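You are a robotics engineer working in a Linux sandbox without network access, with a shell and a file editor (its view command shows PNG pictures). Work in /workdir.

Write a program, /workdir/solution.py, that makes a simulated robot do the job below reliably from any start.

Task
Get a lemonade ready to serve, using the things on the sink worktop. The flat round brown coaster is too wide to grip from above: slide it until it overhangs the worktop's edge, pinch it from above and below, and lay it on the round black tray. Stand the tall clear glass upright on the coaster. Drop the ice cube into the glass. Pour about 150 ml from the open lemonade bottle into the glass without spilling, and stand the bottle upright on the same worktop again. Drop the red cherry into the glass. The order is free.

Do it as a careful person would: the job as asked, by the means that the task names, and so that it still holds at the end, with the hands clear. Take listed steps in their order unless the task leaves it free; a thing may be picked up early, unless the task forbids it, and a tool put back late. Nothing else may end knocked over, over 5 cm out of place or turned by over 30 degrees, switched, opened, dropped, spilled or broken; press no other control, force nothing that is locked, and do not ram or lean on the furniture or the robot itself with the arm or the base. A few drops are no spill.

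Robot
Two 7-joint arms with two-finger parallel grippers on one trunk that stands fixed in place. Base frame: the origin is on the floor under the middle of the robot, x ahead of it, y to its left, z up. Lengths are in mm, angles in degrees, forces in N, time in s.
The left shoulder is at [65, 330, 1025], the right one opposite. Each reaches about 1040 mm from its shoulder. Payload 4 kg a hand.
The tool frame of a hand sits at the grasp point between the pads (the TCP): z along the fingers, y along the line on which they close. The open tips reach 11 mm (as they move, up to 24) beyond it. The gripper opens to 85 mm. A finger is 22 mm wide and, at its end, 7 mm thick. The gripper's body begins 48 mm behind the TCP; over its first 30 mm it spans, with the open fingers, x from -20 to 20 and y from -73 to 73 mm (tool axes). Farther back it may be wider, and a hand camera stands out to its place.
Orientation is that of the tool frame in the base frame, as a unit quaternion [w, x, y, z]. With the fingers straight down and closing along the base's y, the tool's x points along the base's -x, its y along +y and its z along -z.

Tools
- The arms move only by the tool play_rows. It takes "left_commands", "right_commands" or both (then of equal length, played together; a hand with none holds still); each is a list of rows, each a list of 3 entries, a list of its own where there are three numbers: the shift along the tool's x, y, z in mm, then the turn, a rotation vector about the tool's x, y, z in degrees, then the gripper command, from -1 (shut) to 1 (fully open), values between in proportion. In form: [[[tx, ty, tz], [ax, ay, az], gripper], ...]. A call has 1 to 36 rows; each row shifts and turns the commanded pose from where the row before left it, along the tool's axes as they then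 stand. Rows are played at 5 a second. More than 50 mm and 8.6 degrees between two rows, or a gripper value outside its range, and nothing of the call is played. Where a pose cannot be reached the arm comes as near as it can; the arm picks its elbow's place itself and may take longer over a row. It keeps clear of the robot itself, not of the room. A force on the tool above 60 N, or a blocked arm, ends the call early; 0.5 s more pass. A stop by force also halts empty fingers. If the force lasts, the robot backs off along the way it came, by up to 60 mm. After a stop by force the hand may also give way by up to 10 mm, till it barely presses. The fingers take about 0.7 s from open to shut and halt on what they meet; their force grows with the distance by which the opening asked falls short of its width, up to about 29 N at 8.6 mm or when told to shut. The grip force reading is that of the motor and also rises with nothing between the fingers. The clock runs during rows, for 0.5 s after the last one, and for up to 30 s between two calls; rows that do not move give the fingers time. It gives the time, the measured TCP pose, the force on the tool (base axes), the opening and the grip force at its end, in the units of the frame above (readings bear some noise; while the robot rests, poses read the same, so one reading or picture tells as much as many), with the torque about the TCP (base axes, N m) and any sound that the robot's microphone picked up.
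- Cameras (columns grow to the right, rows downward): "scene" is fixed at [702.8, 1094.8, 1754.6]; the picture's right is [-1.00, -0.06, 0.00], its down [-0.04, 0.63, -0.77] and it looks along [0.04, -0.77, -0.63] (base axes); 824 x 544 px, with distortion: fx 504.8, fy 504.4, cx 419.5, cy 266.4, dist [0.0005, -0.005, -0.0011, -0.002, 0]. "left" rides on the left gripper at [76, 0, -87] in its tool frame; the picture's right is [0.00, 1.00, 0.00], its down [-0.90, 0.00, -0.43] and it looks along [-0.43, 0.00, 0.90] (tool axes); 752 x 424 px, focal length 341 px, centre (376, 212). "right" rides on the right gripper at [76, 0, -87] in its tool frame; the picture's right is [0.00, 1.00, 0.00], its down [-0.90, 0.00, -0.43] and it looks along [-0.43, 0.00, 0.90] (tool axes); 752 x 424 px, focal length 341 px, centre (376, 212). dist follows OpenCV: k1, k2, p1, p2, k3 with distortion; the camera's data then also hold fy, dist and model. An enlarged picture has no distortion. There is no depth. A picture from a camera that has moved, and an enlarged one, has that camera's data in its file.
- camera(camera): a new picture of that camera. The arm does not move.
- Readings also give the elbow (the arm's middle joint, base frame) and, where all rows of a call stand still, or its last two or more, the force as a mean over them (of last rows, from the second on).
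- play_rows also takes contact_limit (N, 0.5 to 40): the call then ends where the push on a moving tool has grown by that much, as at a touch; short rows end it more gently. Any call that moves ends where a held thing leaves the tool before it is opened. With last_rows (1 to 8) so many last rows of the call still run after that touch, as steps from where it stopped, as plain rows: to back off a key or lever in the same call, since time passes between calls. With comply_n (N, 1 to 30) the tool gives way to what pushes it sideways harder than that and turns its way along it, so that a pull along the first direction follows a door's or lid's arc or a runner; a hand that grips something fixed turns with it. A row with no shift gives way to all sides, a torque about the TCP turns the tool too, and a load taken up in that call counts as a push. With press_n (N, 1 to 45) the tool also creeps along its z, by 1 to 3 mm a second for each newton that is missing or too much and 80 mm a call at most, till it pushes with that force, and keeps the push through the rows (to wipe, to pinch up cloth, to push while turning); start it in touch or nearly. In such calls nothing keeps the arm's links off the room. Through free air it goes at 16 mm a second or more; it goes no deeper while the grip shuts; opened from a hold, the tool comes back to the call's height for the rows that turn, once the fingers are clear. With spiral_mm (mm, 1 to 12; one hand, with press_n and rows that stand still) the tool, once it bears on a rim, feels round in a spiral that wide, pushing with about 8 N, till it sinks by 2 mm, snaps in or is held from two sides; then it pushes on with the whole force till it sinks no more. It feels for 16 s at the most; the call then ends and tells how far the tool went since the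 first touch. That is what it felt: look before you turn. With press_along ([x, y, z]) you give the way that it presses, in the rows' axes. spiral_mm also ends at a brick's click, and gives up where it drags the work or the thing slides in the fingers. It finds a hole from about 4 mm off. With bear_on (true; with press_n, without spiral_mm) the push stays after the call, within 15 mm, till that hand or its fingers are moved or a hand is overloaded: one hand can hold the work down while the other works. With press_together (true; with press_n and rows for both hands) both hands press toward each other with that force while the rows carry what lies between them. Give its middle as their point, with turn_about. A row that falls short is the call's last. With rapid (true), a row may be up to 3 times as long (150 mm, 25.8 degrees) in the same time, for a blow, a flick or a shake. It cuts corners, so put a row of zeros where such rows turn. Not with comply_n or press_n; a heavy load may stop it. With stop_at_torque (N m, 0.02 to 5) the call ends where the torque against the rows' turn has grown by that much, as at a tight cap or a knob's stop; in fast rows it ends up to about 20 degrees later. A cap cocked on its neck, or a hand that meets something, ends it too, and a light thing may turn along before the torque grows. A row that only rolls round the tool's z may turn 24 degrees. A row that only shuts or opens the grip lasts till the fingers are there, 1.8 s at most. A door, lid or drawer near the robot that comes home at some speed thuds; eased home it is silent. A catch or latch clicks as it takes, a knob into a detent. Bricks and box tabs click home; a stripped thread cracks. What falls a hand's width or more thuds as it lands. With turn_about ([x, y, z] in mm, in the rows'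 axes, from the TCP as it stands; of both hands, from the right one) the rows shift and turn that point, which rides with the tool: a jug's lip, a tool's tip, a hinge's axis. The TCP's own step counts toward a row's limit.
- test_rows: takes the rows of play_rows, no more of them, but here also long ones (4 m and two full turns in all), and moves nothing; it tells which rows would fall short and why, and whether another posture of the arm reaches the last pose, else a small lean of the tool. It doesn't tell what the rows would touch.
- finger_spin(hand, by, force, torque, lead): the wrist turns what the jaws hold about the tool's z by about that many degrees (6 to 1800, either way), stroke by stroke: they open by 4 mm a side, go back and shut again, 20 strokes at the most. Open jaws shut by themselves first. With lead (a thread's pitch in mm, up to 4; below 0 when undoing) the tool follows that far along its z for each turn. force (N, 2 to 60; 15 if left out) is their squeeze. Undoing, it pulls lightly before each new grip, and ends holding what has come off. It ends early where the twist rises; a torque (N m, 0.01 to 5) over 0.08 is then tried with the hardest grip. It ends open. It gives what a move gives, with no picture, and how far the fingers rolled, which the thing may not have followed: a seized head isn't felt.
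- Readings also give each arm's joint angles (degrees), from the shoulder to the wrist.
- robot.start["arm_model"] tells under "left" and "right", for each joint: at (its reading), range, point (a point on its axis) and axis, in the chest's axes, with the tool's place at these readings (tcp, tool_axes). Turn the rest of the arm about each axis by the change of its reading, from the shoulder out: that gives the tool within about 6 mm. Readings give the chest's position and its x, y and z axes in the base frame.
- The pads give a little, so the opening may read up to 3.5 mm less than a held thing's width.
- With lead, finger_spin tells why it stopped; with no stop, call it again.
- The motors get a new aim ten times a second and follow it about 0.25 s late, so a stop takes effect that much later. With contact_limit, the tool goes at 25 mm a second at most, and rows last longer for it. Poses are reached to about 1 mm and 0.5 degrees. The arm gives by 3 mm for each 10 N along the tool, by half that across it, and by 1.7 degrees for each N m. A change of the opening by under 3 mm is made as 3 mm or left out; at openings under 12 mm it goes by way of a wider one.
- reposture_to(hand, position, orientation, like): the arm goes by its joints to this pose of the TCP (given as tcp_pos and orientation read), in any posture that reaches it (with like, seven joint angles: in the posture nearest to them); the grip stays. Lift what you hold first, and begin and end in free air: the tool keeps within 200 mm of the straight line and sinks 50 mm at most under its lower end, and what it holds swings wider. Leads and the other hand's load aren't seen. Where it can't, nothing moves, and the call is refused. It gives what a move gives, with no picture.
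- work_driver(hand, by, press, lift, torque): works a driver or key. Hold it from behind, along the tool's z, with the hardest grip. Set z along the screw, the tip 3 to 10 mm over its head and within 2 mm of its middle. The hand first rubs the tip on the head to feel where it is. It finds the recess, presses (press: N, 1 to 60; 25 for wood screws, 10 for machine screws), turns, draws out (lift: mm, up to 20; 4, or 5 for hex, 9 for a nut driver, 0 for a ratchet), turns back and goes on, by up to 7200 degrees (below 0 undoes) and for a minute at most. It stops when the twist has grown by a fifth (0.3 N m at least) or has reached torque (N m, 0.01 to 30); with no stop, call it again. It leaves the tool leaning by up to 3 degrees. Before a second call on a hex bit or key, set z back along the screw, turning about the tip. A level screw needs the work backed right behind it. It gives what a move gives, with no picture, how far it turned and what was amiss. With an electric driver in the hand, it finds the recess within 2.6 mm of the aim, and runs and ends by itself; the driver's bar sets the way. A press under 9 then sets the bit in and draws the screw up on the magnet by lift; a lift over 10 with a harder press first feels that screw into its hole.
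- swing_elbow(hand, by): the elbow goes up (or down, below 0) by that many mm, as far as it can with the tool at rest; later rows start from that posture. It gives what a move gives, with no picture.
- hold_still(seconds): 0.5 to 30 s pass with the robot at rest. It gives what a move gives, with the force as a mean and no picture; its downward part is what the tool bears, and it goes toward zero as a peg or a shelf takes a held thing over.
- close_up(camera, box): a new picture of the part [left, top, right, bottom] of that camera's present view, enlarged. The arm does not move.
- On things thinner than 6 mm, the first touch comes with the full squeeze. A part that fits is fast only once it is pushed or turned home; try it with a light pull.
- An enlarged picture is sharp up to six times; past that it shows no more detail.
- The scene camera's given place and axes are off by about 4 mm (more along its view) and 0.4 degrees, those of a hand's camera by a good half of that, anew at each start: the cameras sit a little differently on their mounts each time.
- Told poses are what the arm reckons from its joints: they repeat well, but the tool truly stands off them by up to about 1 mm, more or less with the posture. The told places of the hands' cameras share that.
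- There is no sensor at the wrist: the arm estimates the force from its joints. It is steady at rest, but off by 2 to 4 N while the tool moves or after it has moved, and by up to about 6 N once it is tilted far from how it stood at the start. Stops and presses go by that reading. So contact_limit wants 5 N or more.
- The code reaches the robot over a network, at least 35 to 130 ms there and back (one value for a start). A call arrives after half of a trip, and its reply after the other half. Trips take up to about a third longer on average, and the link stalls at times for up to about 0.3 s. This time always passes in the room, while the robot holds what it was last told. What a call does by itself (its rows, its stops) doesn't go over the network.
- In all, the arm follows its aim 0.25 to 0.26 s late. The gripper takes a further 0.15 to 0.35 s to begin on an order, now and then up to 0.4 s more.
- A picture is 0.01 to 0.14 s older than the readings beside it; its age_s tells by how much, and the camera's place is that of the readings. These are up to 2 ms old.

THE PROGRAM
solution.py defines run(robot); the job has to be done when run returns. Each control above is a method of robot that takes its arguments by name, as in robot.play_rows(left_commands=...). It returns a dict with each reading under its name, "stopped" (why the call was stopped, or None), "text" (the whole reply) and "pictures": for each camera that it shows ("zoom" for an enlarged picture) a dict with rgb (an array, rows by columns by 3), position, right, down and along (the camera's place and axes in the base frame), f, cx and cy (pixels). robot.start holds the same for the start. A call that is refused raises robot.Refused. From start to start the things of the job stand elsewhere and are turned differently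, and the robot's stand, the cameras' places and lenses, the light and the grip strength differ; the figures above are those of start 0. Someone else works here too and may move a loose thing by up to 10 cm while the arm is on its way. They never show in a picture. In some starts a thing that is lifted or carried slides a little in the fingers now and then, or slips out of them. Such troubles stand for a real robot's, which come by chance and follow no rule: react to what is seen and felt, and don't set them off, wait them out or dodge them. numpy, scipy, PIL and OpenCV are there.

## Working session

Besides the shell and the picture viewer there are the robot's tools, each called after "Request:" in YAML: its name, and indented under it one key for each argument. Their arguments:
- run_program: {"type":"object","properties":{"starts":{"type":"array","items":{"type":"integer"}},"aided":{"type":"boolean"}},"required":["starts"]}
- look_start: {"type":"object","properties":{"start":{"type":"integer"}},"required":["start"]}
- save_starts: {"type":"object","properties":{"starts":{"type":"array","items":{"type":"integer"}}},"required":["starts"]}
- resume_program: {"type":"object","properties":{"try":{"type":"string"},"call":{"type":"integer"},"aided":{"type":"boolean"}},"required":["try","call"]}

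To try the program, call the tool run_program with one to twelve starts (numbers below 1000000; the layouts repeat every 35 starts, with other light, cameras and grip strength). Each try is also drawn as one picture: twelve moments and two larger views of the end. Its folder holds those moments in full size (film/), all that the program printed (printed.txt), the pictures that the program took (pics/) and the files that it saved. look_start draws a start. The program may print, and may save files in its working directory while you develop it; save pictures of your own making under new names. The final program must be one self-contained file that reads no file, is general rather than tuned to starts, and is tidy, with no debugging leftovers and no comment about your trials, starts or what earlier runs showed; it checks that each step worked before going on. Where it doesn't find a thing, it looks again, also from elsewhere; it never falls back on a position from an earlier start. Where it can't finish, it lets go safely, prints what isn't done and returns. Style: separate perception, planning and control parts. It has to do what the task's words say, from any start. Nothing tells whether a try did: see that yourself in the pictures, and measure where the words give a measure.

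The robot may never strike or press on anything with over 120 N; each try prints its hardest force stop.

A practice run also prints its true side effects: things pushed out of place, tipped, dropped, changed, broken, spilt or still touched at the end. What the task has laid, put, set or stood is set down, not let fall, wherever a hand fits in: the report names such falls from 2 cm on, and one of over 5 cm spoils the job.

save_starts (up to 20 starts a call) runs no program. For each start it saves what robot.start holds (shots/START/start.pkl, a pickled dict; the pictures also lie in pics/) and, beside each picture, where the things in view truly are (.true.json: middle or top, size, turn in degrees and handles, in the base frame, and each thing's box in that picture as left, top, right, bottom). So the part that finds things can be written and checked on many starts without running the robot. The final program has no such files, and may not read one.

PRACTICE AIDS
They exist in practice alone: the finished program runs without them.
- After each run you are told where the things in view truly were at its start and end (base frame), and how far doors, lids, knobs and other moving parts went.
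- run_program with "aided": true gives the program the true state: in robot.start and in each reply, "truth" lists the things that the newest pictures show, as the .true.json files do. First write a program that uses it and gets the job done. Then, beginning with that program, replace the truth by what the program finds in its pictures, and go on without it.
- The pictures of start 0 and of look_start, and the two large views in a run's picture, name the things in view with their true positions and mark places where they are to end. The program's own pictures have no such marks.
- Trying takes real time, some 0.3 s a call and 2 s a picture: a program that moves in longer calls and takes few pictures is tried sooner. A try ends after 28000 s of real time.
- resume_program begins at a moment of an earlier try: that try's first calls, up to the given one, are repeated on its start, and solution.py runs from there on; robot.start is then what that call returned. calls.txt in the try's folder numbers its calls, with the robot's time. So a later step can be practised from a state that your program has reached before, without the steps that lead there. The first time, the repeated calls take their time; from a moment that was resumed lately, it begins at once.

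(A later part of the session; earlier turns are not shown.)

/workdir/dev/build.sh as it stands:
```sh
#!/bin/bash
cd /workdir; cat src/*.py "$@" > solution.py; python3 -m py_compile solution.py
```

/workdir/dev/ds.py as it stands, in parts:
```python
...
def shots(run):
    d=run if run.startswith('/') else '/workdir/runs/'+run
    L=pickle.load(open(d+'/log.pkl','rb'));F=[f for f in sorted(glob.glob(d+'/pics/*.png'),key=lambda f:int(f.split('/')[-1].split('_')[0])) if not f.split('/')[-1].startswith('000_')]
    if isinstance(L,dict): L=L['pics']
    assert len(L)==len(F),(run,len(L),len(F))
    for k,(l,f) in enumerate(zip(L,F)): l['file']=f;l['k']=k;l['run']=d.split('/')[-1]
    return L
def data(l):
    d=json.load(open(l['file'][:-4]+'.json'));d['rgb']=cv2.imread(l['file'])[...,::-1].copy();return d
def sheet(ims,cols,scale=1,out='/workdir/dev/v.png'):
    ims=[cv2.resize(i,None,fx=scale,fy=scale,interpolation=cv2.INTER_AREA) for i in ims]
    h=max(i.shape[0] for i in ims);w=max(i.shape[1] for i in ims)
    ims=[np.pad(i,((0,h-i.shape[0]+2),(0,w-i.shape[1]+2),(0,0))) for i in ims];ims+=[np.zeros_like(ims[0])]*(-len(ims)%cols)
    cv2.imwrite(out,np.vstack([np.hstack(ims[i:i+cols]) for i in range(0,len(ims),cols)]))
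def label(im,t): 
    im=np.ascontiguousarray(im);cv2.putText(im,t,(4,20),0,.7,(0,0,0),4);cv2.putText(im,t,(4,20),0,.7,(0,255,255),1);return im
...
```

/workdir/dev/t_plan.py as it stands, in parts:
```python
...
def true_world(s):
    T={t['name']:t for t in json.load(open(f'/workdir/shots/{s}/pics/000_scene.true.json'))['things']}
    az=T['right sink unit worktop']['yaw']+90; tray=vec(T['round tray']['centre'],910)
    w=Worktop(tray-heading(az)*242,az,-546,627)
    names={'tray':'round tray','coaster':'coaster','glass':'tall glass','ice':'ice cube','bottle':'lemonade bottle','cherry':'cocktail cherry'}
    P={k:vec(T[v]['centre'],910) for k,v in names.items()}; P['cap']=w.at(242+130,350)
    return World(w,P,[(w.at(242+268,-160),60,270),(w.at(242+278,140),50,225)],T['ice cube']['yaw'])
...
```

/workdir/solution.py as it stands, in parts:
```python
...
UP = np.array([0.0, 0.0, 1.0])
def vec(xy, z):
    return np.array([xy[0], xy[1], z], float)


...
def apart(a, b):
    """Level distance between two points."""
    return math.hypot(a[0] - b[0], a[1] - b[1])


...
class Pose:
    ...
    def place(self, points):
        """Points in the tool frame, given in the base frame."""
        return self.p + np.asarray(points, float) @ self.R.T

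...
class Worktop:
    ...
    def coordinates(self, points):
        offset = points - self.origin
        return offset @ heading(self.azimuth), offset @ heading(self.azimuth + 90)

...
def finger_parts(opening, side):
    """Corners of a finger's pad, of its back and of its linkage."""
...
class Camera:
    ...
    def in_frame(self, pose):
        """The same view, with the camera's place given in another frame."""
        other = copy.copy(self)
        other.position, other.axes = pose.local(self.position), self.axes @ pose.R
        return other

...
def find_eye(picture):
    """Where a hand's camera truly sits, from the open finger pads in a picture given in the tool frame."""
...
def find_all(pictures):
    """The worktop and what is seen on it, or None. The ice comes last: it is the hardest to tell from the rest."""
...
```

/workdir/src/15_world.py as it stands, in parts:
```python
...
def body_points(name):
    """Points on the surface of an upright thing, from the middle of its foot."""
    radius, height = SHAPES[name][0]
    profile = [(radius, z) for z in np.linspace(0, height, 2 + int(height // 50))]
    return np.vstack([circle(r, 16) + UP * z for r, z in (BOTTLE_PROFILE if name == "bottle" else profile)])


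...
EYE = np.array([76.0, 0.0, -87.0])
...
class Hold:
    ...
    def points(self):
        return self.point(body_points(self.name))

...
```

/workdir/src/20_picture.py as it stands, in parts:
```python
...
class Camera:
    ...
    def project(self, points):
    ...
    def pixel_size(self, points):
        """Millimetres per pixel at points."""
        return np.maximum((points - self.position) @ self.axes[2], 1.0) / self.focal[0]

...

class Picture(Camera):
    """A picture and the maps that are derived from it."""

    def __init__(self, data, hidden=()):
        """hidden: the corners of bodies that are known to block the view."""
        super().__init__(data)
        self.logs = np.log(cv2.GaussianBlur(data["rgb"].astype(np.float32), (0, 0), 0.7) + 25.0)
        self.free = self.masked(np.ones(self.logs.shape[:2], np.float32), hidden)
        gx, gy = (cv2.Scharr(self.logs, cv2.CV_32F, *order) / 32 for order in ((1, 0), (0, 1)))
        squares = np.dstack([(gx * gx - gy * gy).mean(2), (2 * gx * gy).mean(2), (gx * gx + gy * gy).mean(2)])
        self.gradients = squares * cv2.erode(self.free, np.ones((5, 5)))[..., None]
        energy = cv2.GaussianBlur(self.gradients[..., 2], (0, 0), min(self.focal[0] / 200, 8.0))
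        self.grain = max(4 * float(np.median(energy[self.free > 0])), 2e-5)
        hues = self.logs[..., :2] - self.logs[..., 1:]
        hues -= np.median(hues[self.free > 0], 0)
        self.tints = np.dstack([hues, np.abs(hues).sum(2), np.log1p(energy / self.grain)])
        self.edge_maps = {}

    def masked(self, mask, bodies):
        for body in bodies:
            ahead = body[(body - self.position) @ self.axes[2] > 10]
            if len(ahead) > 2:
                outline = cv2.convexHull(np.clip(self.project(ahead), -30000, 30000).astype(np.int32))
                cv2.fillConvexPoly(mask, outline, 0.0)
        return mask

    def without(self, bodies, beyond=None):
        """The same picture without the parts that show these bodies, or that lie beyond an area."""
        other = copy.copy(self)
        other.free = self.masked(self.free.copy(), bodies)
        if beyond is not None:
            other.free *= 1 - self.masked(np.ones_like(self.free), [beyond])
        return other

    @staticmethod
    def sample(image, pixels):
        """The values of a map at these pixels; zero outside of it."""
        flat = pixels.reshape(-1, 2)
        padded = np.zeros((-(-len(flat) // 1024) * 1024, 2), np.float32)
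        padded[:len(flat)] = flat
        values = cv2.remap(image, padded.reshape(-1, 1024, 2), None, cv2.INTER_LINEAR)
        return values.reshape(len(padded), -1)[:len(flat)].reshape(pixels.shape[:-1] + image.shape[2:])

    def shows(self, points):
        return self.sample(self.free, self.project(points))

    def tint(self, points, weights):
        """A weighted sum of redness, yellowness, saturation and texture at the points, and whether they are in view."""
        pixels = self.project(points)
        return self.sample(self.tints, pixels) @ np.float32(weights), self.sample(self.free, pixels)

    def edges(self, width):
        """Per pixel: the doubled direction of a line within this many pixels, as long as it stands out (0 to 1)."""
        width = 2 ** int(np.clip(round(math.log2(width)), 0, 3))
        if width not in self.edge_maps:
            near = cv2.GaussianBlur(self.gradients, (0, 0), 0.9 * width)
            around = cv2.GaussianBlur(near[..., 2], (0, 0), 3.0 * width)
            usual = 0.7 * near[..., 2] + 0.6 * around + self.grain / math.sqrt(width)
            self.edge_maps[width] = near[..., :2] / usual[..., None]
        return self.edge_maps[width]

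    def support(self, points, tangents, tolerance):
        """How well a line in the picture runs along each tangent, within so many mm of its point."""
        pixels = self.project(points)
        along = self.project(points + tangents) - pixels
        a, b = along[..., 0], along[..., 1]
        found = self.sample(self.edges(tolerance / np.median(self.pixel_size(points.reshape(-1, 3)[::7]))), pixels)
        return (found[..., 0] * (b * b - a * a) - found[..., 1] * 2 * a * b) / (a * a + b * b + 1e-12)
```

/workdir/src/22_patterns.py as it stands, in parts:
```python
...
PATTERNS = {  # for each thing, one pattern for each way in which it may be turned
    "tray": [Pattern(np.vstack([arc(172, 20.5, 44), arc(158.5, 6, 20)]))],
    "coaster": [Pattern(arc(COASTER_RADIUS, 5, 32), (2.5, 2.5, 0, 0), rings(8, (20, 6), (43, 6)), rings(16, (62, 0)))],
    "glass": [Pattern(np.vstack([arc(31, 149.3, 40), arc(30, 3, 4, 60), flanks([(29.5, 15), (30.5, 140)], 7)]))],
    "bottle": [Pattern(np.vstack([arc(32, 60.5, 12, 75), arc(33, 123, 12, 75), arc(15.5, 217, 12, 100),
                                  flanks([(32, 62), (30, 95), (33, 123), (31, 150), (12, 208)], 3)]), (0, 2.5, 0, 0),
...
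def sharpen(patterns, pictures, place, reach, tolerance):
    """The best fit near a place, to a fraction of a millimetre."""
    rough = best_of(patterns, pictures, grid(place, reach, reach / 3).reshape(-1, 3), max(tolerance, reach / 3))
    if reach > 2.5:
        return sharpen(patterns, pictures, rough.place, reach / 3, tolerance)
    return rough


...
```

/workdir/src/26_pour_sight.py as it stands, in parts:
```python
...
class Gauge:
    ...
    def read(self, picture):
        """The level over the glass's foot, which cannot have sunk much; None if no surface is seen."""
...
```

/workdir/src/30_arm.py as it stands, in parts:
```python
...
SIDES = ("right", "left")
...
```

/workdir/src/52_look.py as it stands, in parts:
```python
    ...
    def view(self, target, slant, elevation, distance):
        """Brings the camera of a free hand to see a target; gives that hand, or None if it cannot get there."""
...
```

View /workdir/dev/v.png

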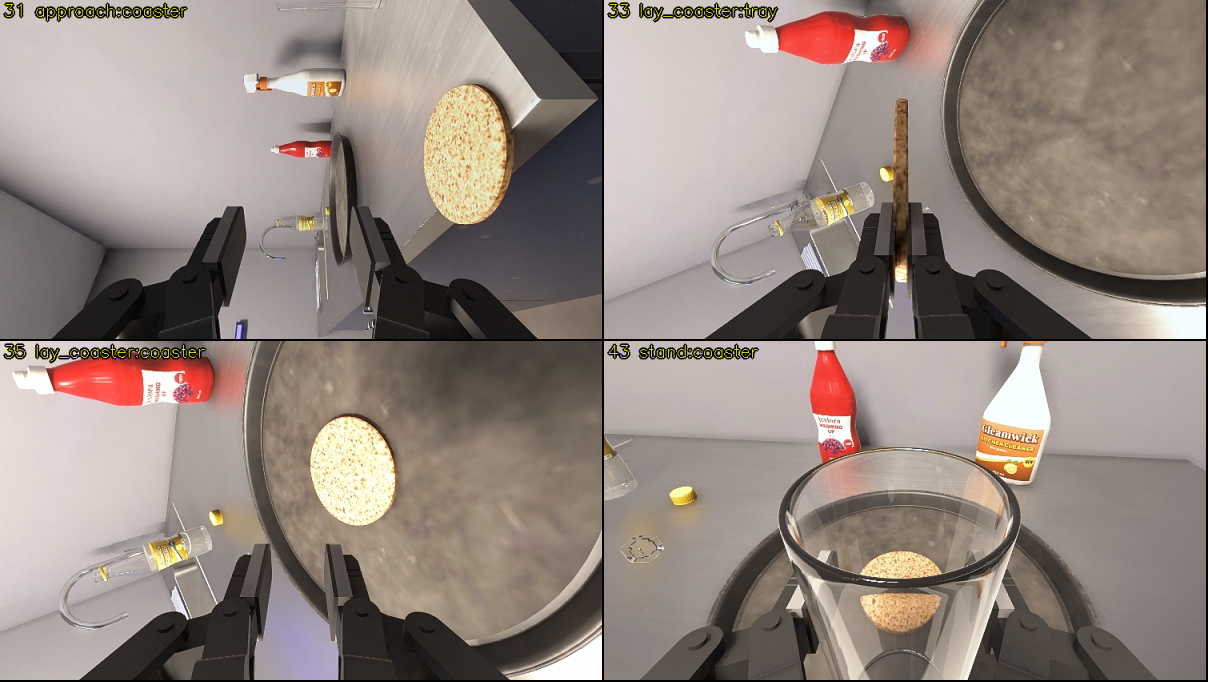

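```bash
cd /workdir && export OMP_NUM_THREADS=1 OPENBLAS_NUM_THREADS=1 && cp -r src /tmp/src_010 && python3 - <<'E'
import re
s=open('src/20_picture.py').read()
a=s.index('class Picture(Camera):');b=s.index('    def masked(self')
s=s[:a]+'''class Picture(Camera):
    """A picture and the maps that are derived from it."""

    def __init__(self, data, hidden=()):
        """hidden: the corners of bodies that are known to block the view."""
        super().__init__(data)
        self.rgb = data["rgb"]
        logs = self.logs()
        self.free = self.masked(np.ones(logs.shape[:2], np.float32), hidden)
        gx, gy = (cv2.Scharr(logs, cv2.CV_32F, *order) / 32 for order in ((1, 0), (0, 1)))
        squares = np.dstack([(gx * gx - gy * gy).mean(2), (2 * gx * gy).mean(2), (gx * gx + gy * gy).mean(2)])
        squares *= cv2.erode(self.free, np.ones((5, 5)))[..., None]
        energy = cv2.GaussianBlur(squares[..., 2], (0, 0), min(self.focal[0] / 200, 8.0))
        grain = max(4 * float(np.median(energy[self.free > 0])), 2e-5)
        hues = logs[..., :2] - logs[..., 1:]
        hues -= np.median(hues[self.free > 0], 0)
        self.tints = cv2.pyrDown(np.dstack([hues, np.abs(hues).sum(2), np.log1p(energy / grain)]))
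        self.edge_maps = list(self.edges(squares, grain))

    def logs(self):
        return np.log(cv2.GaussianBlur(self.rgb.astype(np.float32), (0, 0), 0.7) + 25.0)

    @staticmethod
    def edges(squares, grain):
        """Ever coarser maps of the doubled direction of lines, as long as each line stands out (0 to 1)."""
        near = cv2.GaussianBlur(squares, (0, 0), 0.9)
        for level in range(4):
            around = cv2.GaussianBlur(near[..., 2], (0, 0), 3.0)
            yield near[..., :2] / (0.7 * near[..., 2] + 0.6 * around + grain * 0.5 ** (level / 2))[..., None]
            near = cv2.GaussianBlur(cv2.pyrDown(near), (0, 0), 0.5)

'''+s[b:]
a=s.index('    def edges(self, width):');b=s.index('    def support(self')
s=s[:a]+s[b:]
s=s.replace("return self.sample(self.tints, pixels) @ np.float32(weights)","return self.sample(self.tints, pixels / 2) @ np.float32(weights)")
s=s.replace("""        found = self.sample(self.edges(tolerance / np.median(self.pixel_size(points.reshape(-1, 3)[::7]))), pixels)
""","""        width = tolerance / np.median(self.pixel_size(points.reshape(-1, 3)[::7]))
        level = int(np.clip(round(math.log2(width)), 0, 3))
        found = self.sample(self.edge_maps[level], pixels / 2 ** level)
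""")
open('src/20_picture.py','w').write(s)
E
dev/build.sh; cat dev/t_plan.py | head -30; ls runs/010_start0/pics | head -12; cat runs/010_start0/pics/*9_*.json | head -30; for d in runs/010_* runs/009_*; do echo -n "$d $(ls $d/pics/*.png | wc -l); "; done; python3 - <<'E'
import sys;sys.path.insert(0,'/workdir/dev')
from ds import *
for r in (1,4,6,17):
    L=shots('009_start%d'%r);print(r,[ (l['k'],l['tag']) for l in L if l['tool']=='camera'], L[5].keys())
E
```

```text
import sys,time,pickle,json; sys.path.insert(0,'/workdir')
from solution import *
def true_world(s):
    T={t['name']:t for t in json.load(open(f'/workdir/shots/{s}/pics/000_scene.true.json'))['things']}
    az=T['right sink unit worktop']['yaw']+90; tray=vec(T['round tray']['centre'],910)
    w=Worktop(tray-heading(az)*242,az,-546,627)
    names={'tray':'round tray','coaster':'coaster','glass':'tall glass','ice':'ice cube','bottle':'lemonade bottle','cherry':'cocktail cherry'}
    P={k:vec(T[v]['centre'],910) for k,v in names.items()}; P['cap']=w.at(242+130,350)
    return World(w,P,[(w.at(242+268,-160),60,270),(w.at(242+278,140),50,225)],T['ice cube']['yaw'])
def arms_of(s):
    d=pickle.load(open(f'/workdir/shots/{s}/start.pkl','rb'))
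    return {k:Arm(d['arm_model'][k],d['chest position'],d['chest axes']) for k in SIDES}
def desc(plans,k=0):
    if not plans: return 'NONE'
    p=plans[0];R=p.legs[k].poses[-1].R;R2=p.poses[-1].R
    return '%s%.1f(%d,%d>%d)'%(p.side[0],p.cost,azimuth_of(R[:,2]+1e-3*R[:,0]),np.degrees(np.arcsin(-R[2,2])),azimuth_of(R2[:,2]))
if __name__=='__main__':
  for s in map(int,sys.argv[1:]) if sys.argv[1:] else range(35):
    W=true_world(s);arms=arms_of(s);by={k:station(k,arms[k]).postures for k in SIDES}
    t=time.time();pl=Planner(arms,W,by);out=[]
    a=pl.push();out.append('push '+desc(a))
    if not a:
        r=pl.make_room(Planner.push);out.append('room '+desc(r))
    else:
        spot=a[0].legs[1].poses[-1].place(a[0].hold.foot);out.append('pinch '+desc(pl.supposing('coaster',spot).pinch()))
    pl=pl.supposing('coaster',W.places['tray']+UP*4)
    out.append('glass '+desc(pl.shift('glass',W.places['tray']+UP*10)))
    pl=pl.supposing('glass',W.places['tray']+UP*10)
    out.append('ice '+desc(pl.drop('ice')));out.append('ch '+desc(pl.drop('cherry')))
    p=pl.pour();out.append('pour '+desc(p))
000_left.json
000_left.png
000_right.json
000_right.png
000_scene.json
000_scene.png
001_scene.json
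001_scene.png
002_right.json
002_right.png
003_left.json
003_left.png
{"position": [450.0, 611.0, 1316.5], "right": [-0.5018, -0.8649, 0.0018], "down": [-0.752, 0.4353, -0.495], "along": [0.4274, -0.2498, -0.8689], "f": 341.1, "cx": 376.0, "cy": 212.0, "age_s": 0.044}{"position": [403.4, -325.7, 1316.9], "right": [0.0011, -1.0, 0.0073], "down": [-0.8717, -0.0045, -0.49], "along": [0.4901, -0.0058, -0.8717], "f": 549.9, "cx": 376.0, "cy": 311.1, "age_s": 0.03}runs/010_start0 22; runs/010_start10 111; runs/010_start12 150; runs/010_start13 23; runs/010_start15 88; runs/010_start2 91; runs/010_start26 22; runs/010_start27 86; runs/010_start3 28; runs/010_start32 22; runs/010_start5 22; runs/010_start8 22; runs/009_start1 50; runs/009_start17 68; runs/009_start4 50; runs/009_start6 74; 1 [(0, 'survey'), (1, 'survey'), (3, 'survey'), (5, 'survey'), (7, 'survey'), (9, 'survey'), (11, 'survey'), (13, 'approach:coaster'), (15, 'approach:coaster'), (17, 'draw_coaster_to_edge:coaster'), (19, 'approach:coaster'), (21, 'lay_coaster:tray'), (23, 'lay_coaster:coaster'), (25, 'approach:glass'), (27, 'approach:glass'), (29, 'stand:coaster'), (31, 'stand:glass'), (33, 'approach:ice'), (35, 'approach:ice'), (37, 'drop:glass'), (39, 'drop:ice'), (41, 'approach:cherry'), (43, 'approach:cherry'), (45, 'recover:cherry')] dict_keys(['tag', 'tool', 'camera', 'position', 'f', 'cx', 'truth', 'shown', 'hands', 'real', 'file', 'k', 'run'])
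4 [(0, 'survey'), (1, 'survey'), (3, 'survey'), (5, 'survey'), (7, 'survey'), (9, 'survey'), (11, 'survey'), (13, 'approach:coaster'), (15, 'approach:coaster'), (17, 'draw_coaster_to_edge:coaster'), (19, 'approach:coaster'), (21, 'lay_coaster:tray'), (23, 'lay_coaster:coaster'), (25, 'approach:glass'), (27, 'approach:glass'), (29, 'stand:coaster'), (31, 'stand:glass'), (33, 'approach:ice'), (35, 'approach:ice'), (37, 'drop:glass'), (39, 'drop:ice'), (41, 'approach:cherry'), (43, 'approach:cherry'), (45, 'recover:cherry')] dict_keys(['tag', 'tool', 'camera', 'position', 'f', 'cx', 'truth', 'shown', 'hands', 'real', 'file', 'k', 'run'])
6 [(0, 'survey'), (1, 'survey'), (3, 'survey'), (5, 'survey'), (7, 'survey'), (9, 'survey'), (11, 'survey'), (13, 'approach:coaster'), (15, 'approach:coaster'), (17, 'approach:coaster'), (19, 'approach:coaster'), (21, 'approach:coaster'), (23, 'approach:coaster'), (25, 'approach:coaster'), (27, 'approach:coaster'), (29, 'draw_coaster_to_edge:coaster'), (31, 'approach:coaster'), (33, 'lay_coaster:tray'), (35, 'lay_coaster:coaster'), (37, 'approach:glass'), (39, 'approach:glass'), (41, 'stand:coaster'), (43, 'stand:glass'), (45, 'approach:ice'), (47, 'approach:ice'), (49, 'drop:glass'), (51, 'drop:ice'), (53, 'approach:cherry'), (55, 'approach:cherry'), (57, 'drop:glass'), (59, 'drop:cherry'), (61, 'approach:bottle'), (63, 'approach:bottle'), (65, 'pour:glass'), (67, 'lip'), (69, 'stand:bottle')] dict_keys(['tag', 'tool', 'camera', 'position', 'f', 'cx', 'truth', 'shown', 'hands', 'real', 'file', 'k', 'run'])
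17 [(0, 'survey'), (1, 'survey'), (3, 'survey'), (5, 'survey'), (7, 'survey'), (9, 'survey'), (11, 'survey'), (13, 'approach:glass'), (15, 'approach:glass'), (17, 'stand:glass'), (19, 'approach:coaster'), (21, 'approach:coaster'), (23, 'draw_coaster_to_edge:coaster'), (25, 'approach:coaster'), (27, 'lay_coaster:tray'), (29, 'lay_coaster:coaster'), (31, 'approach:glass'), (33, 'approach:glass'), (35, 'stand:coaster'), (37, 'stand:glass'), (39, 'approach:ice'), (41, 'approach:ice'), (43, 'drop:glass'), (45, 'drop:ice'), (47, 'approach:cherry'), (49, 'approach:cherry'), (51, 'drop:glass'), (53, 'drop:cherry'), (55, 'approach:bottle'), (57, 'approach:bottle'), (59, 'pour:glass'), (61, 'lip'), (63, 'stand:bottle')] dict_keys(['tag', 'tool', 'camera', 'position', 'f', 'cx', 'truth', 'shown', 'hands', 'real', 'file', 'k', 'run'])
```

```bash
cd /workdir && export OMP_NUM_THREADS=1 OPENBLAS_NUM_THREADS=1 && cat > dev/sv.py <<'E'
"""Pictures of any run folder, from their json alone; survey evaluation."""
import sys,os,time,glob,json,pickle;sys.path.insert(0,'/workdir');sys.path.insert(0,'/workdir/dev')
from ds import *
from solution import *
from t_plan import true_world
from functools import lru_cache
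M=np.array([[0,1,0],[-.9,0,-.436],[-.436,0,.9]])
def hidden_for(pose,w):
    fingers=[finger_parts(w,s) for s in (1,-1)]
    hid=[np.vstack(pair) for parts in fingers for pair in zip(parts,parts[1:3])]+[np.vstack([parts[2],parts[2]-UP*25]) for parts in fingers]
    return [pose.place(x) for x in hid]
@lru_cache
def lens(run,side):
    S=pickle.load(open('/workdir/shots/%d/start.pkl'%(int(run.split('start')[1])%35),'rb'))
    f='/workdir/runs/%s/pics/000_%s'%(run,side);d=json.load(open(f+'.json'));d['rgb']=cv2.imread(f+'.png')[...,::-1].copy()
    w,x,y,z=S[side+'_orientation'];pose=Pose(np.array(S[side+'_tcp_pos']),Rotation.from_quat([x,y,z,w]).as_matrix())
    L=Picture(d).in_frame(pose);return L.position,L.axes,find_eye(L)
def files(run): return [f for f in sorted(glob.glob('/workdir/runs/%s/pics/*.png'%run),key=lambda f:int(f.split('/')[-1].split('_')[0])) if not f.split('/')[-1].startswith('000_')]
def load(run,f,side,w=85):
    d=json.load(open(f[:-4]+'.json'));d['rgb']=cv2.imread(f)[...,::-1].copy()
    if side=='scene': return Picture(d)
    p0,A,eye=lens(run,side);R=np.array([d['right'],d['down'],d['along']]).T@A
    pose=Pose(np.array(d['position'])-R@p0,R);d['position']=pose.place(eye);return Picture(d,hidden_for(pose,w))
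def survey_pics(run):
    F=files(run)[3:19] if not run.startswith('009') else files(run)[1:13];out=[]
    for f in F:
        s=f.split('_')[-1][:-4]
        if s!='zoom': side=s
        out.append(load(run,f,side))
    return out
def pic(l):
    d=data(l)
    if l['camera']=='scene': return Picture(d)
    p,R,w,h,q=l['hands'][l['camera']];pose=Pose(p,R);d['position']=pose.place(lens(l['run'],l['camera'])[2] if 'eyes' not in l else l['eyes'][l['camera']])
    return Picture(d,hidden_for(pose,w))
def foot(l,k):
    t=l['truth'][k];return vec(t['centre'],t['foot_top_z'][0] if k!='coaster' else t['centre'][2]-3)
RUNS=sorted(os.path.basename(d) for d in glob.glob('/workdir/runs/01*'))
def start_of(run): return int(run.split('start')[1])%35
if __name__=='__main__':
  import solution
  old=solution.sightings;S={}
  def sg(world,name,*a):
      F=old(world,name,*a);S[name]=sorted(F,key=lambda s:-s.score);return F
  solution.sightings=sg
  for run in sys.argv[1:] or RUNS:
    t=time.time();P=survey_pics(run);t1=time.time();W=find_all(P);T=true_world(start_of(run));w=W.worktop
    print(run,'%.0f+%.0fs'%(t1-t,time.time()-t1),'tray',np.round(W.places['tray']-T.places['tray']),'ends',w.right_end,w.left_end,'clutter',[np.round(w.coordinates(c[0])).astype(int).tolist() for c in W.clutter])
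    for n,F in S.items():
        tr=[s for s in F if apart(s.place,T.places[n])<25];fa=[s for s in F if apart(s.place,T.places[n])>=25]
        if n!='cap': print('    ',n,'true','%.2f'%tr[0].score if tr else None,'false',*['%.2f%s'%(s.score,np.round(w.coordinates(s.place)).astype(int).tolist()) for s in fa[:2] if s.score>.3],end=';')
    print(flush=True)
E
(python3 dev/sv.py 010_start{0,2,3,5,8,10} > /tmp/a.txt &  python3 dev/sv.py 010_start{12,13,15,26,27,32} > /tmp/b.txt; wait); cat /tmp/a.txt /tmp/b.txt | sed 's/     / /g'
```

```text
010_start0 4+41s tray [ 0. -1.  0.] ends -551.0 659.0 clutter [[481, -169], [494, 137]]
 bottle true 0.64 false; coaster true 0.79 false 0.44[541, 141]; cherry true 0.80 false; glass true 0.69 false 0.32[435, 151]; ice true 0.51 false 0.39[546, -137] 0.30[97, -86];
010_start2 10+30s tray [-2. -3.  0.] ends -549.0 663.0 clutter [[472, -177], [487, 141]]
 bottle true 0.57 false; coaster true 0.73 false 0.41[539, 138]; cherry true 0.80 false; glass true 0.66 false 0.32[434, 151]; ice true 0.47 false 0.53[556, -148] 0.50[520, -126];
010_start3 3+32s tray [8. 5. 0.] ends -555.0 651.0 clutter [[502, 114]]
 bottle true 0.38 false; coaster true 0.68 false; cherry true 0.68 false; glass true 0.32 false 0.36[291, 358]; ice true 0.37 false;
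010_start5 3+35s tray [2. 0. 0.] ends -549.0 661.0 clutter [[492, 142]]
 bottle true 0.66 false; coaster true 0.62 false 0.48[545, 140]; cherry true 0.78 false; glass true 0.61 false 0.40[36, 383] 0.31[437, 151]; ice true 0.36 false 0.40[471, -182];
010_start8 3+32s tray [1. 2. 0.] ends -553.0 659.0 clutter []
 bottle true 0.69 false; coaster true 0.71 false 0.45[540, 140]; cherry true 0.78 false; glass true 0.24 false 0.31[101, 382]; ice true 0.33 false 0.38[474, -184];
010_start10 2+32s tray [5. 2. 0.] ends -555.0 659.0 clutter []
 bottle true 0.56 false; coaster true 0.62 false 0.44[540, 137]; cherry true 0.70 false; glass true 0.70 false 0.40[357, 485] 0.33[431, 153]; ice true 0.41 false 0.34[476, -186] 0.32[101, -83];
010_start12 5+41s tray [-2.  1.  0.] ends -551.0 659.0 clutter [[503, 141]]
 bottle true 0.59 false; coaster true 0.35 false 0.47[544, 135]; cherry true 0.36 false; glass true 0.73 false; ice true None false 0.43[517, 662] 0.42[460, 663];
010_start13 10+33s tray [0. 1. 0.] ends -553.0 659.0 clutter [[480, -173], [494, 138]]
 bottle true 0.64 false 0.31[616, 470]; coaster true 0.74 false 0.44[540, 141] 0.31[520, -159]; cherry true 0.79 false; glass true 0.32 false; ice true 0.43 false 0.43[552, -145] 0.42[538, -136];
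010_start15 2+33s tray [1. 6. 0.] ends -553.0 655.0 clutter []
 bottle true 0.67 false; coaster true 0.55 false 0.46[538, 142]; cherry true 0.74 false; glass true 0.56 false 0.34[43, 368] 0.33[430, 144]; ice true 0.47 false 0.37[474, -183];
010_start26 3+38s tray [1. 2. 0.] ends -553.0 659.0 clutter [[479, -177], [494, 139]]
 bottle true 0.61 false; coaster true 0.71 false 0.45[541, 142]; cherry true 0.84 false; glass true 0.53 false; ice true 0.41 false 0.48[553, -147] 0.45[529, -130];
010_start27 3+30s tray [1. 2. 0.] ends -551.0 657.0 clutter [[470, -172], [492, 138]]
 bottle true 0.65 false; coaster true 0.70 false 0.43[540, 140]; cherry true 0.78 false; glass true 0.66 false 0.34[433, 147]; ice true 0.40 false 0.45[522, -130] 0.37[502, -113];
010_start32 2+34s tray [0. 0. 0.] ends -549.0 661.0 clutter [[495, 145]]
 bottle true 0.60 false; coaster true 0.70 false 0.44[542, 144]; cherry true 0.74 false; glass true 0.84 false 0.31[437, 150]; ice true 0.43 false 0.40[580, -179] 0.37[473, -179];
```

```bash
cd /workdir && export OMP_NUM_THREADS=1 OPENBLAS_NUM_THREADS=1 && cat > dev/t_sv1.py <<'E'
import sys;sys.path.insert(0,'dev')
from sv import *
ims=[]
for a in sys.argv[1:]:
    run,names=a.split(':');P=survey_pics(run);T=true_world(start_of(run))
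    print(run,'eyes',[np.round(lens(run,s)[2]-EYE,1).tolist() for s in SIDES])
    for n in names.split(','):
        o=[]
        for k,p in enumerate(P):
            if p.shows(T.places[n]+UP*5)>0.5:
                s=sharpen(PATTERNS[n],[p],T.places[n],18,1.5);o.append('%d:%.2f%s'%(k,s.score,np.round(s.place-T.places[n]).astype(int)[:2].tolist()))
                if k%2 and len(ims)<24:
                    px=p.project(T.places[n]+body_points(n));c=(px.min(0)+px.max(0))/2;r=int(np.ptp(px,axis=0).max()*.7+10)
                    im=cv2.getRectSubPix(np.ascontiguousarray(p.rgb[...,::-1]),(2*r,2*r),tuple(map(float,c)));ims.append(label(cv2.resize(im,(220,220)),'%s %d'%(run[9:],k)))
        print('  ',n,*o)
sheet(ims,8,1)
E
python3 dev/t_sv1.py 010_start3:glass,bottle 010_start8:glass 010_start13:glass 010_start12:coaster,ice
```

```text
010_start3 eyes [[-1.0, -1.8, -0.0], [2.2, 1.0, 1.3]]
   glass 0:0.14[20, 6] 1:0.17[13, 3] 2:0.39[14, 4] 3:0.33[13, 4] 4:0.20[10, 9] 5:0.13[-17, -15] 6:0.01[-12, -5] 7:0.01[-10, -1] 8:0.46[11, 9] 9:0.61[9, 9] 10:0.18[1, -1] 11:0.13[-3, 0] 12:0.48[-2, 2] 13:0.62[-1, 1]
   bottle 12:0.38[3, 7] 14:0.00[-26, -26] 15:0.00[-26, -26]
010_start8 eyes [[0.5, 0.4, 0.2], [-2.7, -2.0, -0.8]]
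   glass 8:0.11[-5, 0] 9:0.09[-5, 1] 10:0.04[-17, -8] 11:0.07[-4, -4] 12:0.07[-10, -3] 13:0.05[-3, -1] 14:0.10[-14, -4] 15:0.07[-4, -5]
010_start13 eyes [[4.5, -4.0, -2.2], [0.0, 1.0, 2.5]]
   glass 8:0.13[-21, 5] 9:0.10[-20, 4] 10:0.07[-2, -1] 11:0.10[-2, -1] 12:0.08[-22, -3] 13:0.04[-10, -3] 14:0.11[-15, -3] 15:0.07[-24, -7]
010_start12 eyes [[2.5, 0.2, -4.7], [-1.0, 1.3, 0.2]]
   coaster
   ice 0:0.42[-1, 3] 2:0.45[-3, 1] 3:0.44[-3, 0] 6:0.41[-6, -1] 7:0.38[-6, 1] 8:0.51[-1, 1] 10:0.40[0, 1] 11:0.50[0, 1] 12:0.46[-5, 1] 13:0.40[-1, 3] 14:0.39[-1, -4] 15:0.40[-1, 2]
```

View /workdir/dev/v.png

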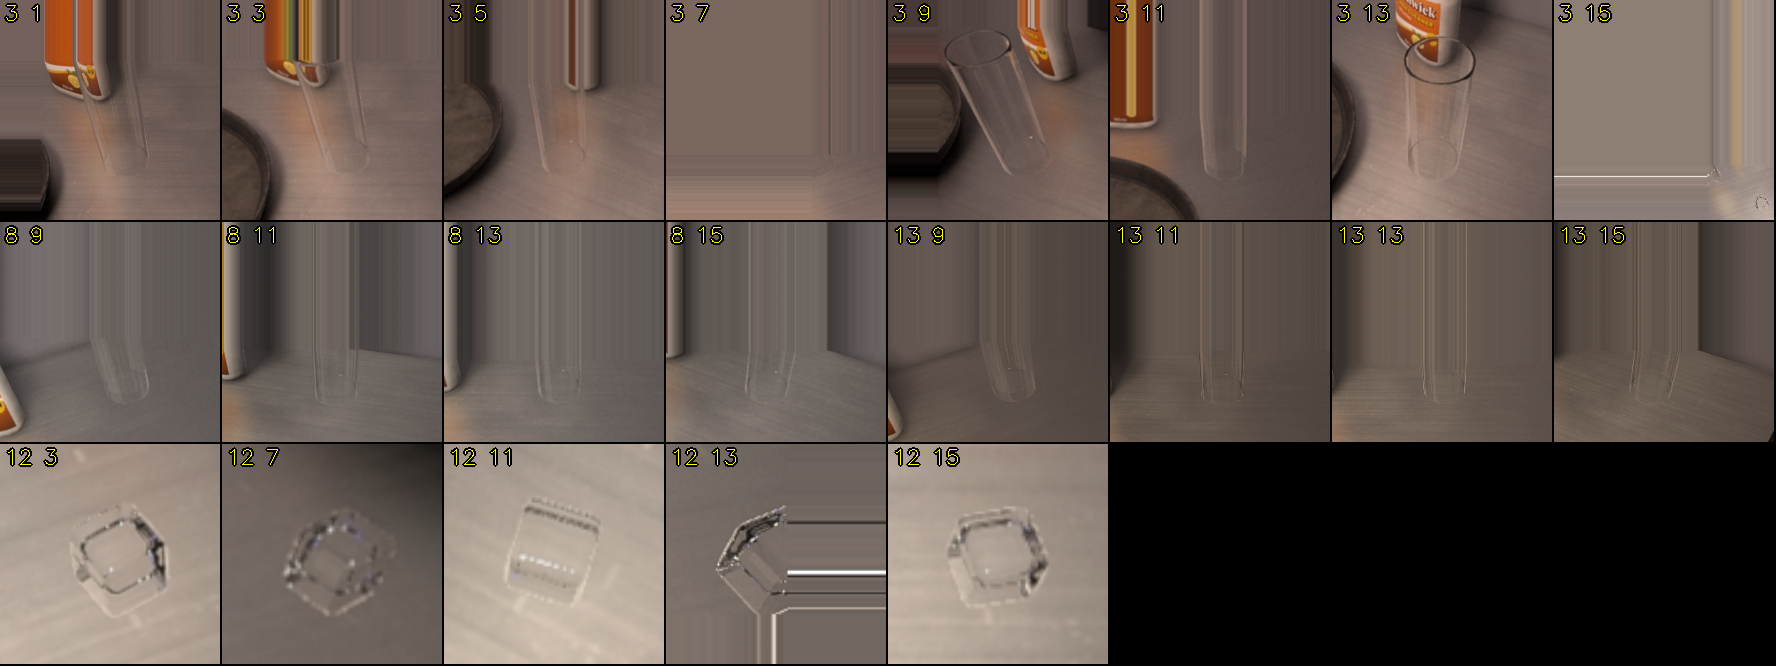

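```bash
cd /workdir && export OMP_NUM_THREADS=1 OPENBLAS_NUM_THREADS=1 && for s in 12 3; do echo == $s; sed -e 's/, /,/g' runs/010_start$s/printed.txt | grep -v close_up | head -22 | cut -c1-170; done; python3 - <<'E'
import pickle,numpy as np
for s in range(35):
    d=pickle.load(open(f'/workdir/shots/{s}/start.pkl','rb'))
    print(s,np.round(d['left_tcp_pos']).astype(int),np.round(d['right_tcp_pos']).astype(int),np.round(d['chest position'])[2],end=' | ' if s%2==0 else '\n')
E
```

```text
== 12
cherry opening (17.5,13,23)
    5r  4.0        pic 0 camera scene survey
    7r  1.3        pic 1 camera right survey
    9r  1.3        pic 2 camera left survey
   24r  9.3    7.9 l play  2 [374,335,1210] F [-1,0,0] w 85.1 0.2 q [113,-30,66,77,30,113,143]  
   34r  9.5   16.1 l repo  0 [290,658,1270] F [0,0,2] w 85.1 0.0 q [-36,0,19,69,0,92,0]  
   43r  5.0   23.1 r play 20 [538,-406,1207] F [0,2,2] w 85.1 0.1 q [55,-18,77,106,-40,43,73]  
   44r  0.8        pic 3 camera right survey
   49r  2.9   26.5 r play 11 [289,-657,1270] F [1,1,0] w 85.1 0.2 q [-11,-1,44,70,1,92,0]  
   52r  3.0   29.6 l play 11 [308,289,1135] F [3,1,2] w 85.1 0.1 q [-2,-39,13,130,-25,54,49]  
   54r  0.9        pic 5 camera left survey
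   61r  5.6   36.2 l play 22 [538,-8,1209] F [3,0,4] w 85.1 0.0 q [44,31,-33,67,74,95,-98]  
   63r  0.8        pic 7 camera left survey
   72r  5.6   42.5 l play 22 [331,558,1139] F [3,0,2] w 85.1 0.0 q [56,-79,46,110,37,70,22]  
   74r  1.2        pic 9 camera left survey
   82r  4.0   47.2 l play 13 [539,273,1208] F [2,1,4] w 85.1 0.1 q [8,-1,-26,106,61,56,-87]  
   83r  1.0        pic 11 camera left survey
      survey tray  [-2,1,0]; bottle 0.59 0.25 [2,0,0]; cap 0.67 0.36 [-1,-3,0]; glass 0.73 0.35 [-3,1,0]; ice 0.45 0.44 [209,415,0]; top [474. -48. 910.] -0.3 -549.0 661.
While trying to lay the coaster on the tray: the coaster is not in sight.
  134r  3.7   66.3 l play  4 [422,169,1207] F [3,1,2] w 85.1 0.1 q [24,3,-42,99,57,88,-103]  
  135r  0.9        pic 13 camera left survey
  141r  3.2   69.4 l play  7 [409,457,1137] F [2,0,2] w 85.1 0.0 q [70,-72,37,127,62,59,-24]  
== 3
cherry opening (16.5,13,23)
    6r  3.5        pic 0 camera scene survey
    8r  1.9        pic 1 camera right survey
   11r  1.8        pic 2 camera left survey
   23r  5.2    8.0 l play  2 [374,336,1210] F [0,1,0] w 85.2 0.0 q [113,-30,66,77,29,113,143]  
   34r 10.6   16.2 l repo  0 [290,658,1270] F [0,0,0] w 85.2 0.1 q [-37,0,19,69,0,92,0]  
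   49r 12.3   22.2 r play 23 [394,-431,1138] F [1,2,0] w 85.2 0.1 q [7,-34,29,136,-20,20,42]  
   51r  1.0        pic 3 camera right survey
   55r  1.5   23.9 r play  2 [382,-430,1206] F [1,1,0] w 85.2 0.0 q [-4,-33,20,121,-16,40,34]  
   56r  0.9        pic 5 camera right survey
   61r  2.1   25.8 r play  2 [382,-431,1271] F [1,2,-1] w 85.2 0.1 q [-6,-31,18,109,-15,51,30]  
   65r  4.4   29.6 r repo  0 [426,-594,1270] F [0,2,1] w 85.2 0.0 q [-77,15,-10,73,-52,97,92]  
   68r  2.7   30.6 r play  2 [426,-593,1205] F [0,0,2] w 85.2 0.1 q [-77,15,-10,85,-52,90,102]  
   69r  0.9        pic 7 camera right survey
  106r  3.8   44.9 r play  7 [313,-390,1134] F [0,2,-2] w 85.2 0.1 q [-91,-54,-11,130,-48,77,58]  
  107r  1.0        pic 9 camera right survey
  118r  4.7   50.2 r play 14 [545,-685,1207] F [1,2,0] w 85.2 0.0 q [-75,33,-24,63,-47,79,87]  
  120r  0.9        pic 11 camera right survey
  128r  2.6   52.9 r play  2 [545,-684,1269] F [1,2,-1] w 85.2 0.1 q [-73,33,-23,51,-46,86,78]  
  138r 10.6   63.2 r repo  0 [334,-119,1270] F [0,0,-2] w 85.2 0.1 q [89,1,6,92,-123,-104,77]  
  140r  1.8   64.4 r play  3 [335,-120,1139] F [1,1,0] w 85.2 0.1 q [87,6,4,112,-126,-90,57]  
  141r  0.8        pic 13 camera right survey
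0 [ 374  335 1129] [ 253 -620 1271] 1025.0 | 1 [ 359  113 1271] [ 330 -180 1271] 1025.0
2 [ 357  119 1271] [ 337 -168 1270] 1025.0 | 3 [ 374  335 1129] [ 287 -244 1271] 1025.0
4 [ 374  336 1129] [ 269 -373 1270] 1025.0 | 5 [ 499  335 1130] [ 310 -214 1271] 1025.0
6 [ 308  217 1271] [ 373 -336 1129] 1025.0 | 7 [ 499  335 1130] [ 334 -173 1271] 1025.0
8 [ 360  108 1271] [ 328 -185 1271] 1025.0 | 9 [ 360  107 1271] [ 332 -177 1271] 1025.0
10 [ 374  336 1130] [ 290 -239 1271] 1025.0 | 11 [ 374  335 1129] [ 274 -606 1271] 1025.0
12 [ 374  336 1129] [ 288 -241 1271] 1025.0 | 13 [ 336  170 1271] [ 343 -155 1271] 1025.0
14 [ 346  148 1271] [ 306 -580 1272] 1025.0 | 15 [ 374  335 1129] [ 289 -240 1271] 1025.0
16 [ 374  335 1129] [ 324 -192 1271] 1025.0 | 17 [ 373  335 1129] [ 287 -359 1271] 1025.0
18 [ 356  121 1271] [ 284 -599 1271] 1025.0 | 19 [ 374  336 1129] [ 338 -164 1271] 1025.0
20 [ 312  210 1271] [ 356 -120 1271] 1025.0 | 21 [ 374  335 1130] [ 336 -170 1271] 1025.0
22 [ 499  336 1130] [ 314 -208 1272] 1025.0 | 23 [ 363   98 1269] [ 297 -230 1271] 1025.0
24 [ 358  115 1271] [ 315 -205 1271] 1025.0 | 25 [ 356  120 1271] [ 284 -598 1271] 1025.0
26 [ 374  336 1129] [ 260 -272 1271] 1025.0 | 27 [ 351  137 1271] [ 342 -157 1271] 1025.0
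28 [ 373  335 1129] [ 265 -611 1270] 1025.0 | 29 [ 358  118 1271] [ 316 -204 1271] 1025.0
30 [ 373  334 1129] [ 314 -207 1271] 1025.0 | 31 [ 363  100 1270] [ 301 -226 1271] 1025.0
32 [ 500  335 1130] [ 321 -196 1271] 1025.0 | 33 [ 364   96 1269] [ 318 -200 1271] 1025.0
34 [ 374  335 1129] [ 338 -165 1271] 1025.0 | 
```

```bash
cd /workdir && cat dev/mock.py dev/truth.py
```

```text
"""Kinematic stand-in for the robot, for checking the program's logic offline."""
import sys,os,time,pickle,json; sys.path.insert(0,'/workdir'); sys.path.insert(0,'/workdir/dev')
import importlib.util
src=''.join(open(f).read() for f in sorted(__import__('glob').glob('/workdir/src/*.py'))+['/workdir/dev/log.py','/workdir/dev/truth.py']);fn='/tmp/mock_%d.py'%os.getpid();open(fn,'w').write(src)
spec=importlib.util.spec_from_file_location('solution',fn);S=importlib.util.module_from_spec(spec);sys.modules['solution']=S;spec.loader.exec_module(S)
from solution import np,Pose,Rotation,UP,vec,heading,turn,apart
from t_plan import true_world,arms_of
NAMES={'tray':'round tray','coaster':'coaster','glass':'tall glass','ice':'ice cube','bottle':'lemonade bottle','cherry':'cocktail cherry','cap':'lid'}
H={'tray':24,'coaster':6,'glass':150,'ice':24,'bottle':233,'cherry':19,'cap':16};WID={'coaster':6,'glass':62,'ice':26,'bottle':58,'cherry':20}
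class Mock:
    class Refused(Exception): pass
    def __init__(s,n,seed=None):
        s.d=pickle.load(open(f'/workdir/shots/{n%35}/start.pkl','rb'));s.W=true_world(n%35);s.arms=arms_of(n%35);s.clock=0
        s.q={k:np.array(s.d[k+'_joint angles']) for k in S.SIDES};s.w={k:85. for k in S.SIDES};s.held={k:None for k in S.SIDES}
        s.P={k:s.fk(k) for k in S.SIDES};s.rng=np.random.default_rng(n);s.move=n>=35;s.moved=set();s.hits=[];s.vol=0.;s.tilt=0.;s.a0=s.rng.uniform(74,87);s.k=s.rng.uniform(.8,4);s.y=s.rng.uniform(15,30);s.t=0.;s.hist=[(0,0.)];s.tilts=[(0,0.)];s.slip=n>=70
        s.start={**s.d,**s.reply()};s.start['pictures']=s.d['pictures']
    def fk(s,k):
        p,R,_,_=s.arms[k].forward(s.q[k][None]);return Pose(p[0],R[0])
    def truth(s):
        w=s.W.worktop
        T=[dict(name=NAMES[k],centre=list((p+UP*H[k]/2).round()),foot_top_z=[round(p[2]),0],yaw=s.W.ice_yaw,tilt=0) for k,p in s.W.places.items()]
        T+=[dict(name=n,centre=list(c[0]),foot_top_z=[910,0],tilt=0) for n,c in zip(('spray bottle','washing-up liquid'),s.W.clutter)]
        return T+[dict(name='right sink unit worktop',yaw=w.azimuth-90)]
    def flow(s):
        while s.t<s.clock:
            s.t+=.05
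            if s.tilts[-1][0]<s.t-1 and s.tilts[-1][1]<60: continue
            a=np.interp(s.t-.25,*zip(*s.tilts[-60:]));s.vol+=.05*s.k*max(0,a-s.a0-s.vol/s.y)**2;s.hist.append((s.t,s.vol))
    def seen_volume(s): s.flow();v=np.interp(s.clock-.3,*zip(*s.hist));s.clock+=.3;return v
    def reply(s,stopped=None,text=''):
        s.flow();r=dict(stopped=stopped,text=text,clock=s.clock,truth=s.truth())
        for k in S.SIDES:
            x,y,z,w=Rotation.from_matrix(s.P[k].R).as_quat()
            r.update({k+'_tcp_pos':s.P[k].p,k+'_orientation':[w,x,y,z],k+'_joint angles':s.q[k],k+'_gripper_width':round(s.w[k],1),k+'_finger_force':28 if s.held[k] else 0,k+'_wrist_force':[0,0,0]})
        return r
    def camera(s,camera): s.clock+=.2;return dict(s.reply(),pictures={camera:s.d['pictures'][camera]})
    def close_up(s,camera,box): s.clock+=.2;return dict(s.reply(),pictures={'zoom':s.d['pictures'][camera]})
    def hold_still(s,seconds): s.clock+=seconds; return s.reply()
    def reposture_to(s,hand,position,orientation,like):
        s.q[hand]=np.array(like);s.P[hand]=s.fk(hand);s.clock+=6;return s.reply()
    def test_rows(s,**kw):
        k='left' if 'left_commands' in kw else 'right';P,q=s.P[k],s.q[k][None]
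        for t,a,g in kw[k+'_commands']:
            N=Pose(P.place(t),P.R@turn(a,1))
            for x in S.sweep([P,N],50,9)[1:]: q,m=s.arms[k].solve(q,[x],6)
            if m[0]>4: return dict(text='would fall short')
            P=N
        return dict(text='every row is in reach')
    def play_rows(s,contact_limit=None,**kw):
        k='left' if 'left_commands' in kw else 'right';rows=kw[k+'_commands'];assert 1<=len(rows)<=36;s.clock+=.1
        s.tilts.append((s.clock,s.tilts[-1][1]))
        for t,a,g in rows:
            assert np.linalg.norm(t)<=50 and np.linalg.norm(a)<=8.6 and -1<=g<=1
            N=Pose(s.P[k].place(t),s.P[k].R@turn(a,1));q,m=s.arms[k].solve(s.q[k][None],[N],6);s.clock+=.2
            if m[0]>8: print('MOCK: out of reach',m)
            s.q[k]=q[0];old,s.P[k]=s.P[k],N;P=s.W.places;want=(g+1)*42.5
            if s.held[k]:
                n,loc,up=s.held[k]
                if n=='bottle': s.tilts.append((s.clock,np.degrees(np.arccos(min(1,(N.R@up)[2])))))
                if s.slip and n in('ice','cherry','coaster') and n+'slip' not in s.moved and s.rng.random()<.12 and N.p[2]>960:
                    s.moved.add(n+'slip');c=s.W.set_down(n,P[n]+np.r_[s.rng.normal(0,15,2),0]);r=S.SHAPES[n][0][0]
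                    if s.W.worktop.margin(c)>15 and s.W.gap_to_things(c,(n,'coaster'))>r: P[n]=c;s.held[k]=None;s.w[k]=want;return s.reply('thing left')
                if want>WID[n]: s.held[k]=None;s.w[k]=want;P[n]=s.W.set_down(n,P[n])
                else:
                    P[n]=N.place(loc)
                    if contact_limit and P[n][2]<s.W.set_down(n,P[n])[2]: return s.reply('touch')
            else:
                s.w[k]=want
                if want<18:
                    for n in WID:
                        l=N.local(P[n]+UP*(min(H[n]/2,N.p[2]-P[n][2]) if H[n]<100 else N.p[2]-P[n][2]))
                        if np.abs(l[:2]).max()<12 and -15<l[2]<(70 if n=='coaster' else 28): s.held[k]=(n,N.local(P[n]),N.R[2]);s.w[k]=WID[n]
                pts=N.place(S.hand_points(round(s.w[k])))
                if contact_limit and s.W.gap_to_room(pts).min()<0: return s.reply('touch')
                tip=N.place(S.lowest_corner(s.w[k],75))
                if tip[2]<915 and abs(s.w[k]-55)<1 and apart(tip,P['coaster'])<43: P['coaster']=vec(tip+S.unit(vec(P['coaster']-tip,0))*43,910)
                for n in WID:
                    if s.move and n not in s.moved and apart(N.p,P[n])<220 and N.p[2]<1120 and P[n][2]==910:
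                        s.moved.add(n)
                        for _ in range(50):
                            c=P[n]+heading(s.rng.uniform(0,360))*s.rng.uniform(30,100);r=S.SHAPES[n][0][0]
                            if s.W.worktop.margin(c)>r+12 and s.W.gap_to_things(c,(n,))>r+10 and apart(c,P['tray'])>180+r and apart(c,N.p)>120: P[n]=c;break
            pts=N.place(S.hand_points(round(s.w[k])))
            g=min(s.W.gap_to_room(pts).min(),s.W.gap_to_things(pts,('coaster','ice','cherry')+((s.held[k][0],) if s.held[k] else ())).min())
            if g<-2: s.hits.append((round(s.clock),round(g)))
        s.clock+=.5
        return s.reply()
if __name__=='__main__':
    os.makedirs('/tmp/mock',exist_ok=True);os.chdir('/tmp/mock')
    import io,contextlib
    for n in map(int,sys.argv[1:]):
        m=Mock(n);S.TRUE.clear();S.JOB[0]=None;t=time.time();f=io.StringIO()
        with contextlib.redirect_stdout(f): S.run(m)
        out=f.getvalue();open(f'/tmp/mock/{n}.txt','w').write(out);P=m.W.places
        ok=apart(P['coaster'],P['tray'])<30 and all(apart(P[k],P['coaster'])<15 for k in('glass','ice','cherry')) and abs(m.vol-150)<15 and not any(m.held.values())
        print(n,'OK' if ok else 'FAIL','sim %d cpu %d vol %d'%(m.clock,time.time()-t,m.vol),'swings',out.count(' repo'),'hits',m.hits[:3],[l[16:] for l in out.split('\n') if l.startswith(('While','MOCK','Trace'))][:6],flush=True)
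# ---- mock only: truth instead of perception ----
def true_room():
    az=TRUE['top']['yaw']+90; tray=true_foot('tray'); return World(Worktop(vec(tray,910)-heading(az)*242,az,-550,655),{'tray':tray})
def find_room(pictures): return true_room()
def find_clutter(world,pictures): return replace(world,clutter=[(true_foot(k),60.,280.) for k in('spray','soap')])
def sightings(world,name,pictures,centre,reach):
    p=true_foot(name)+np.r_[np.random.normal(0,1,2),0]
    hidden=name in('ice','cherry') and apart(p,true_foot('glass'))<30
    return [Sighting(.0 if apart(p,centre)>reach or hidden else .8,p,int(round(TRUE['ice']['yaw']%90/7.5))%12)]
def novelty(*a): return 9.
def find_neck(*a): return Sighting(.8,np.zeros(3))
def find_eye(p): return EYE
def _read(self,picture):
    v=JOB[0].link.robot.seen_volume()
    return None if v<5 else GLASS_FLOOR+(v+9)/2.47+np.random.normal(0,.5)
Gauge.read=_read
_P=Picture.__init__
def _init(self,data,hidden=()): Camera.__init__(self,data);self.free=np.ones((424,752),np.float32)
Picture.__init__=_init
```

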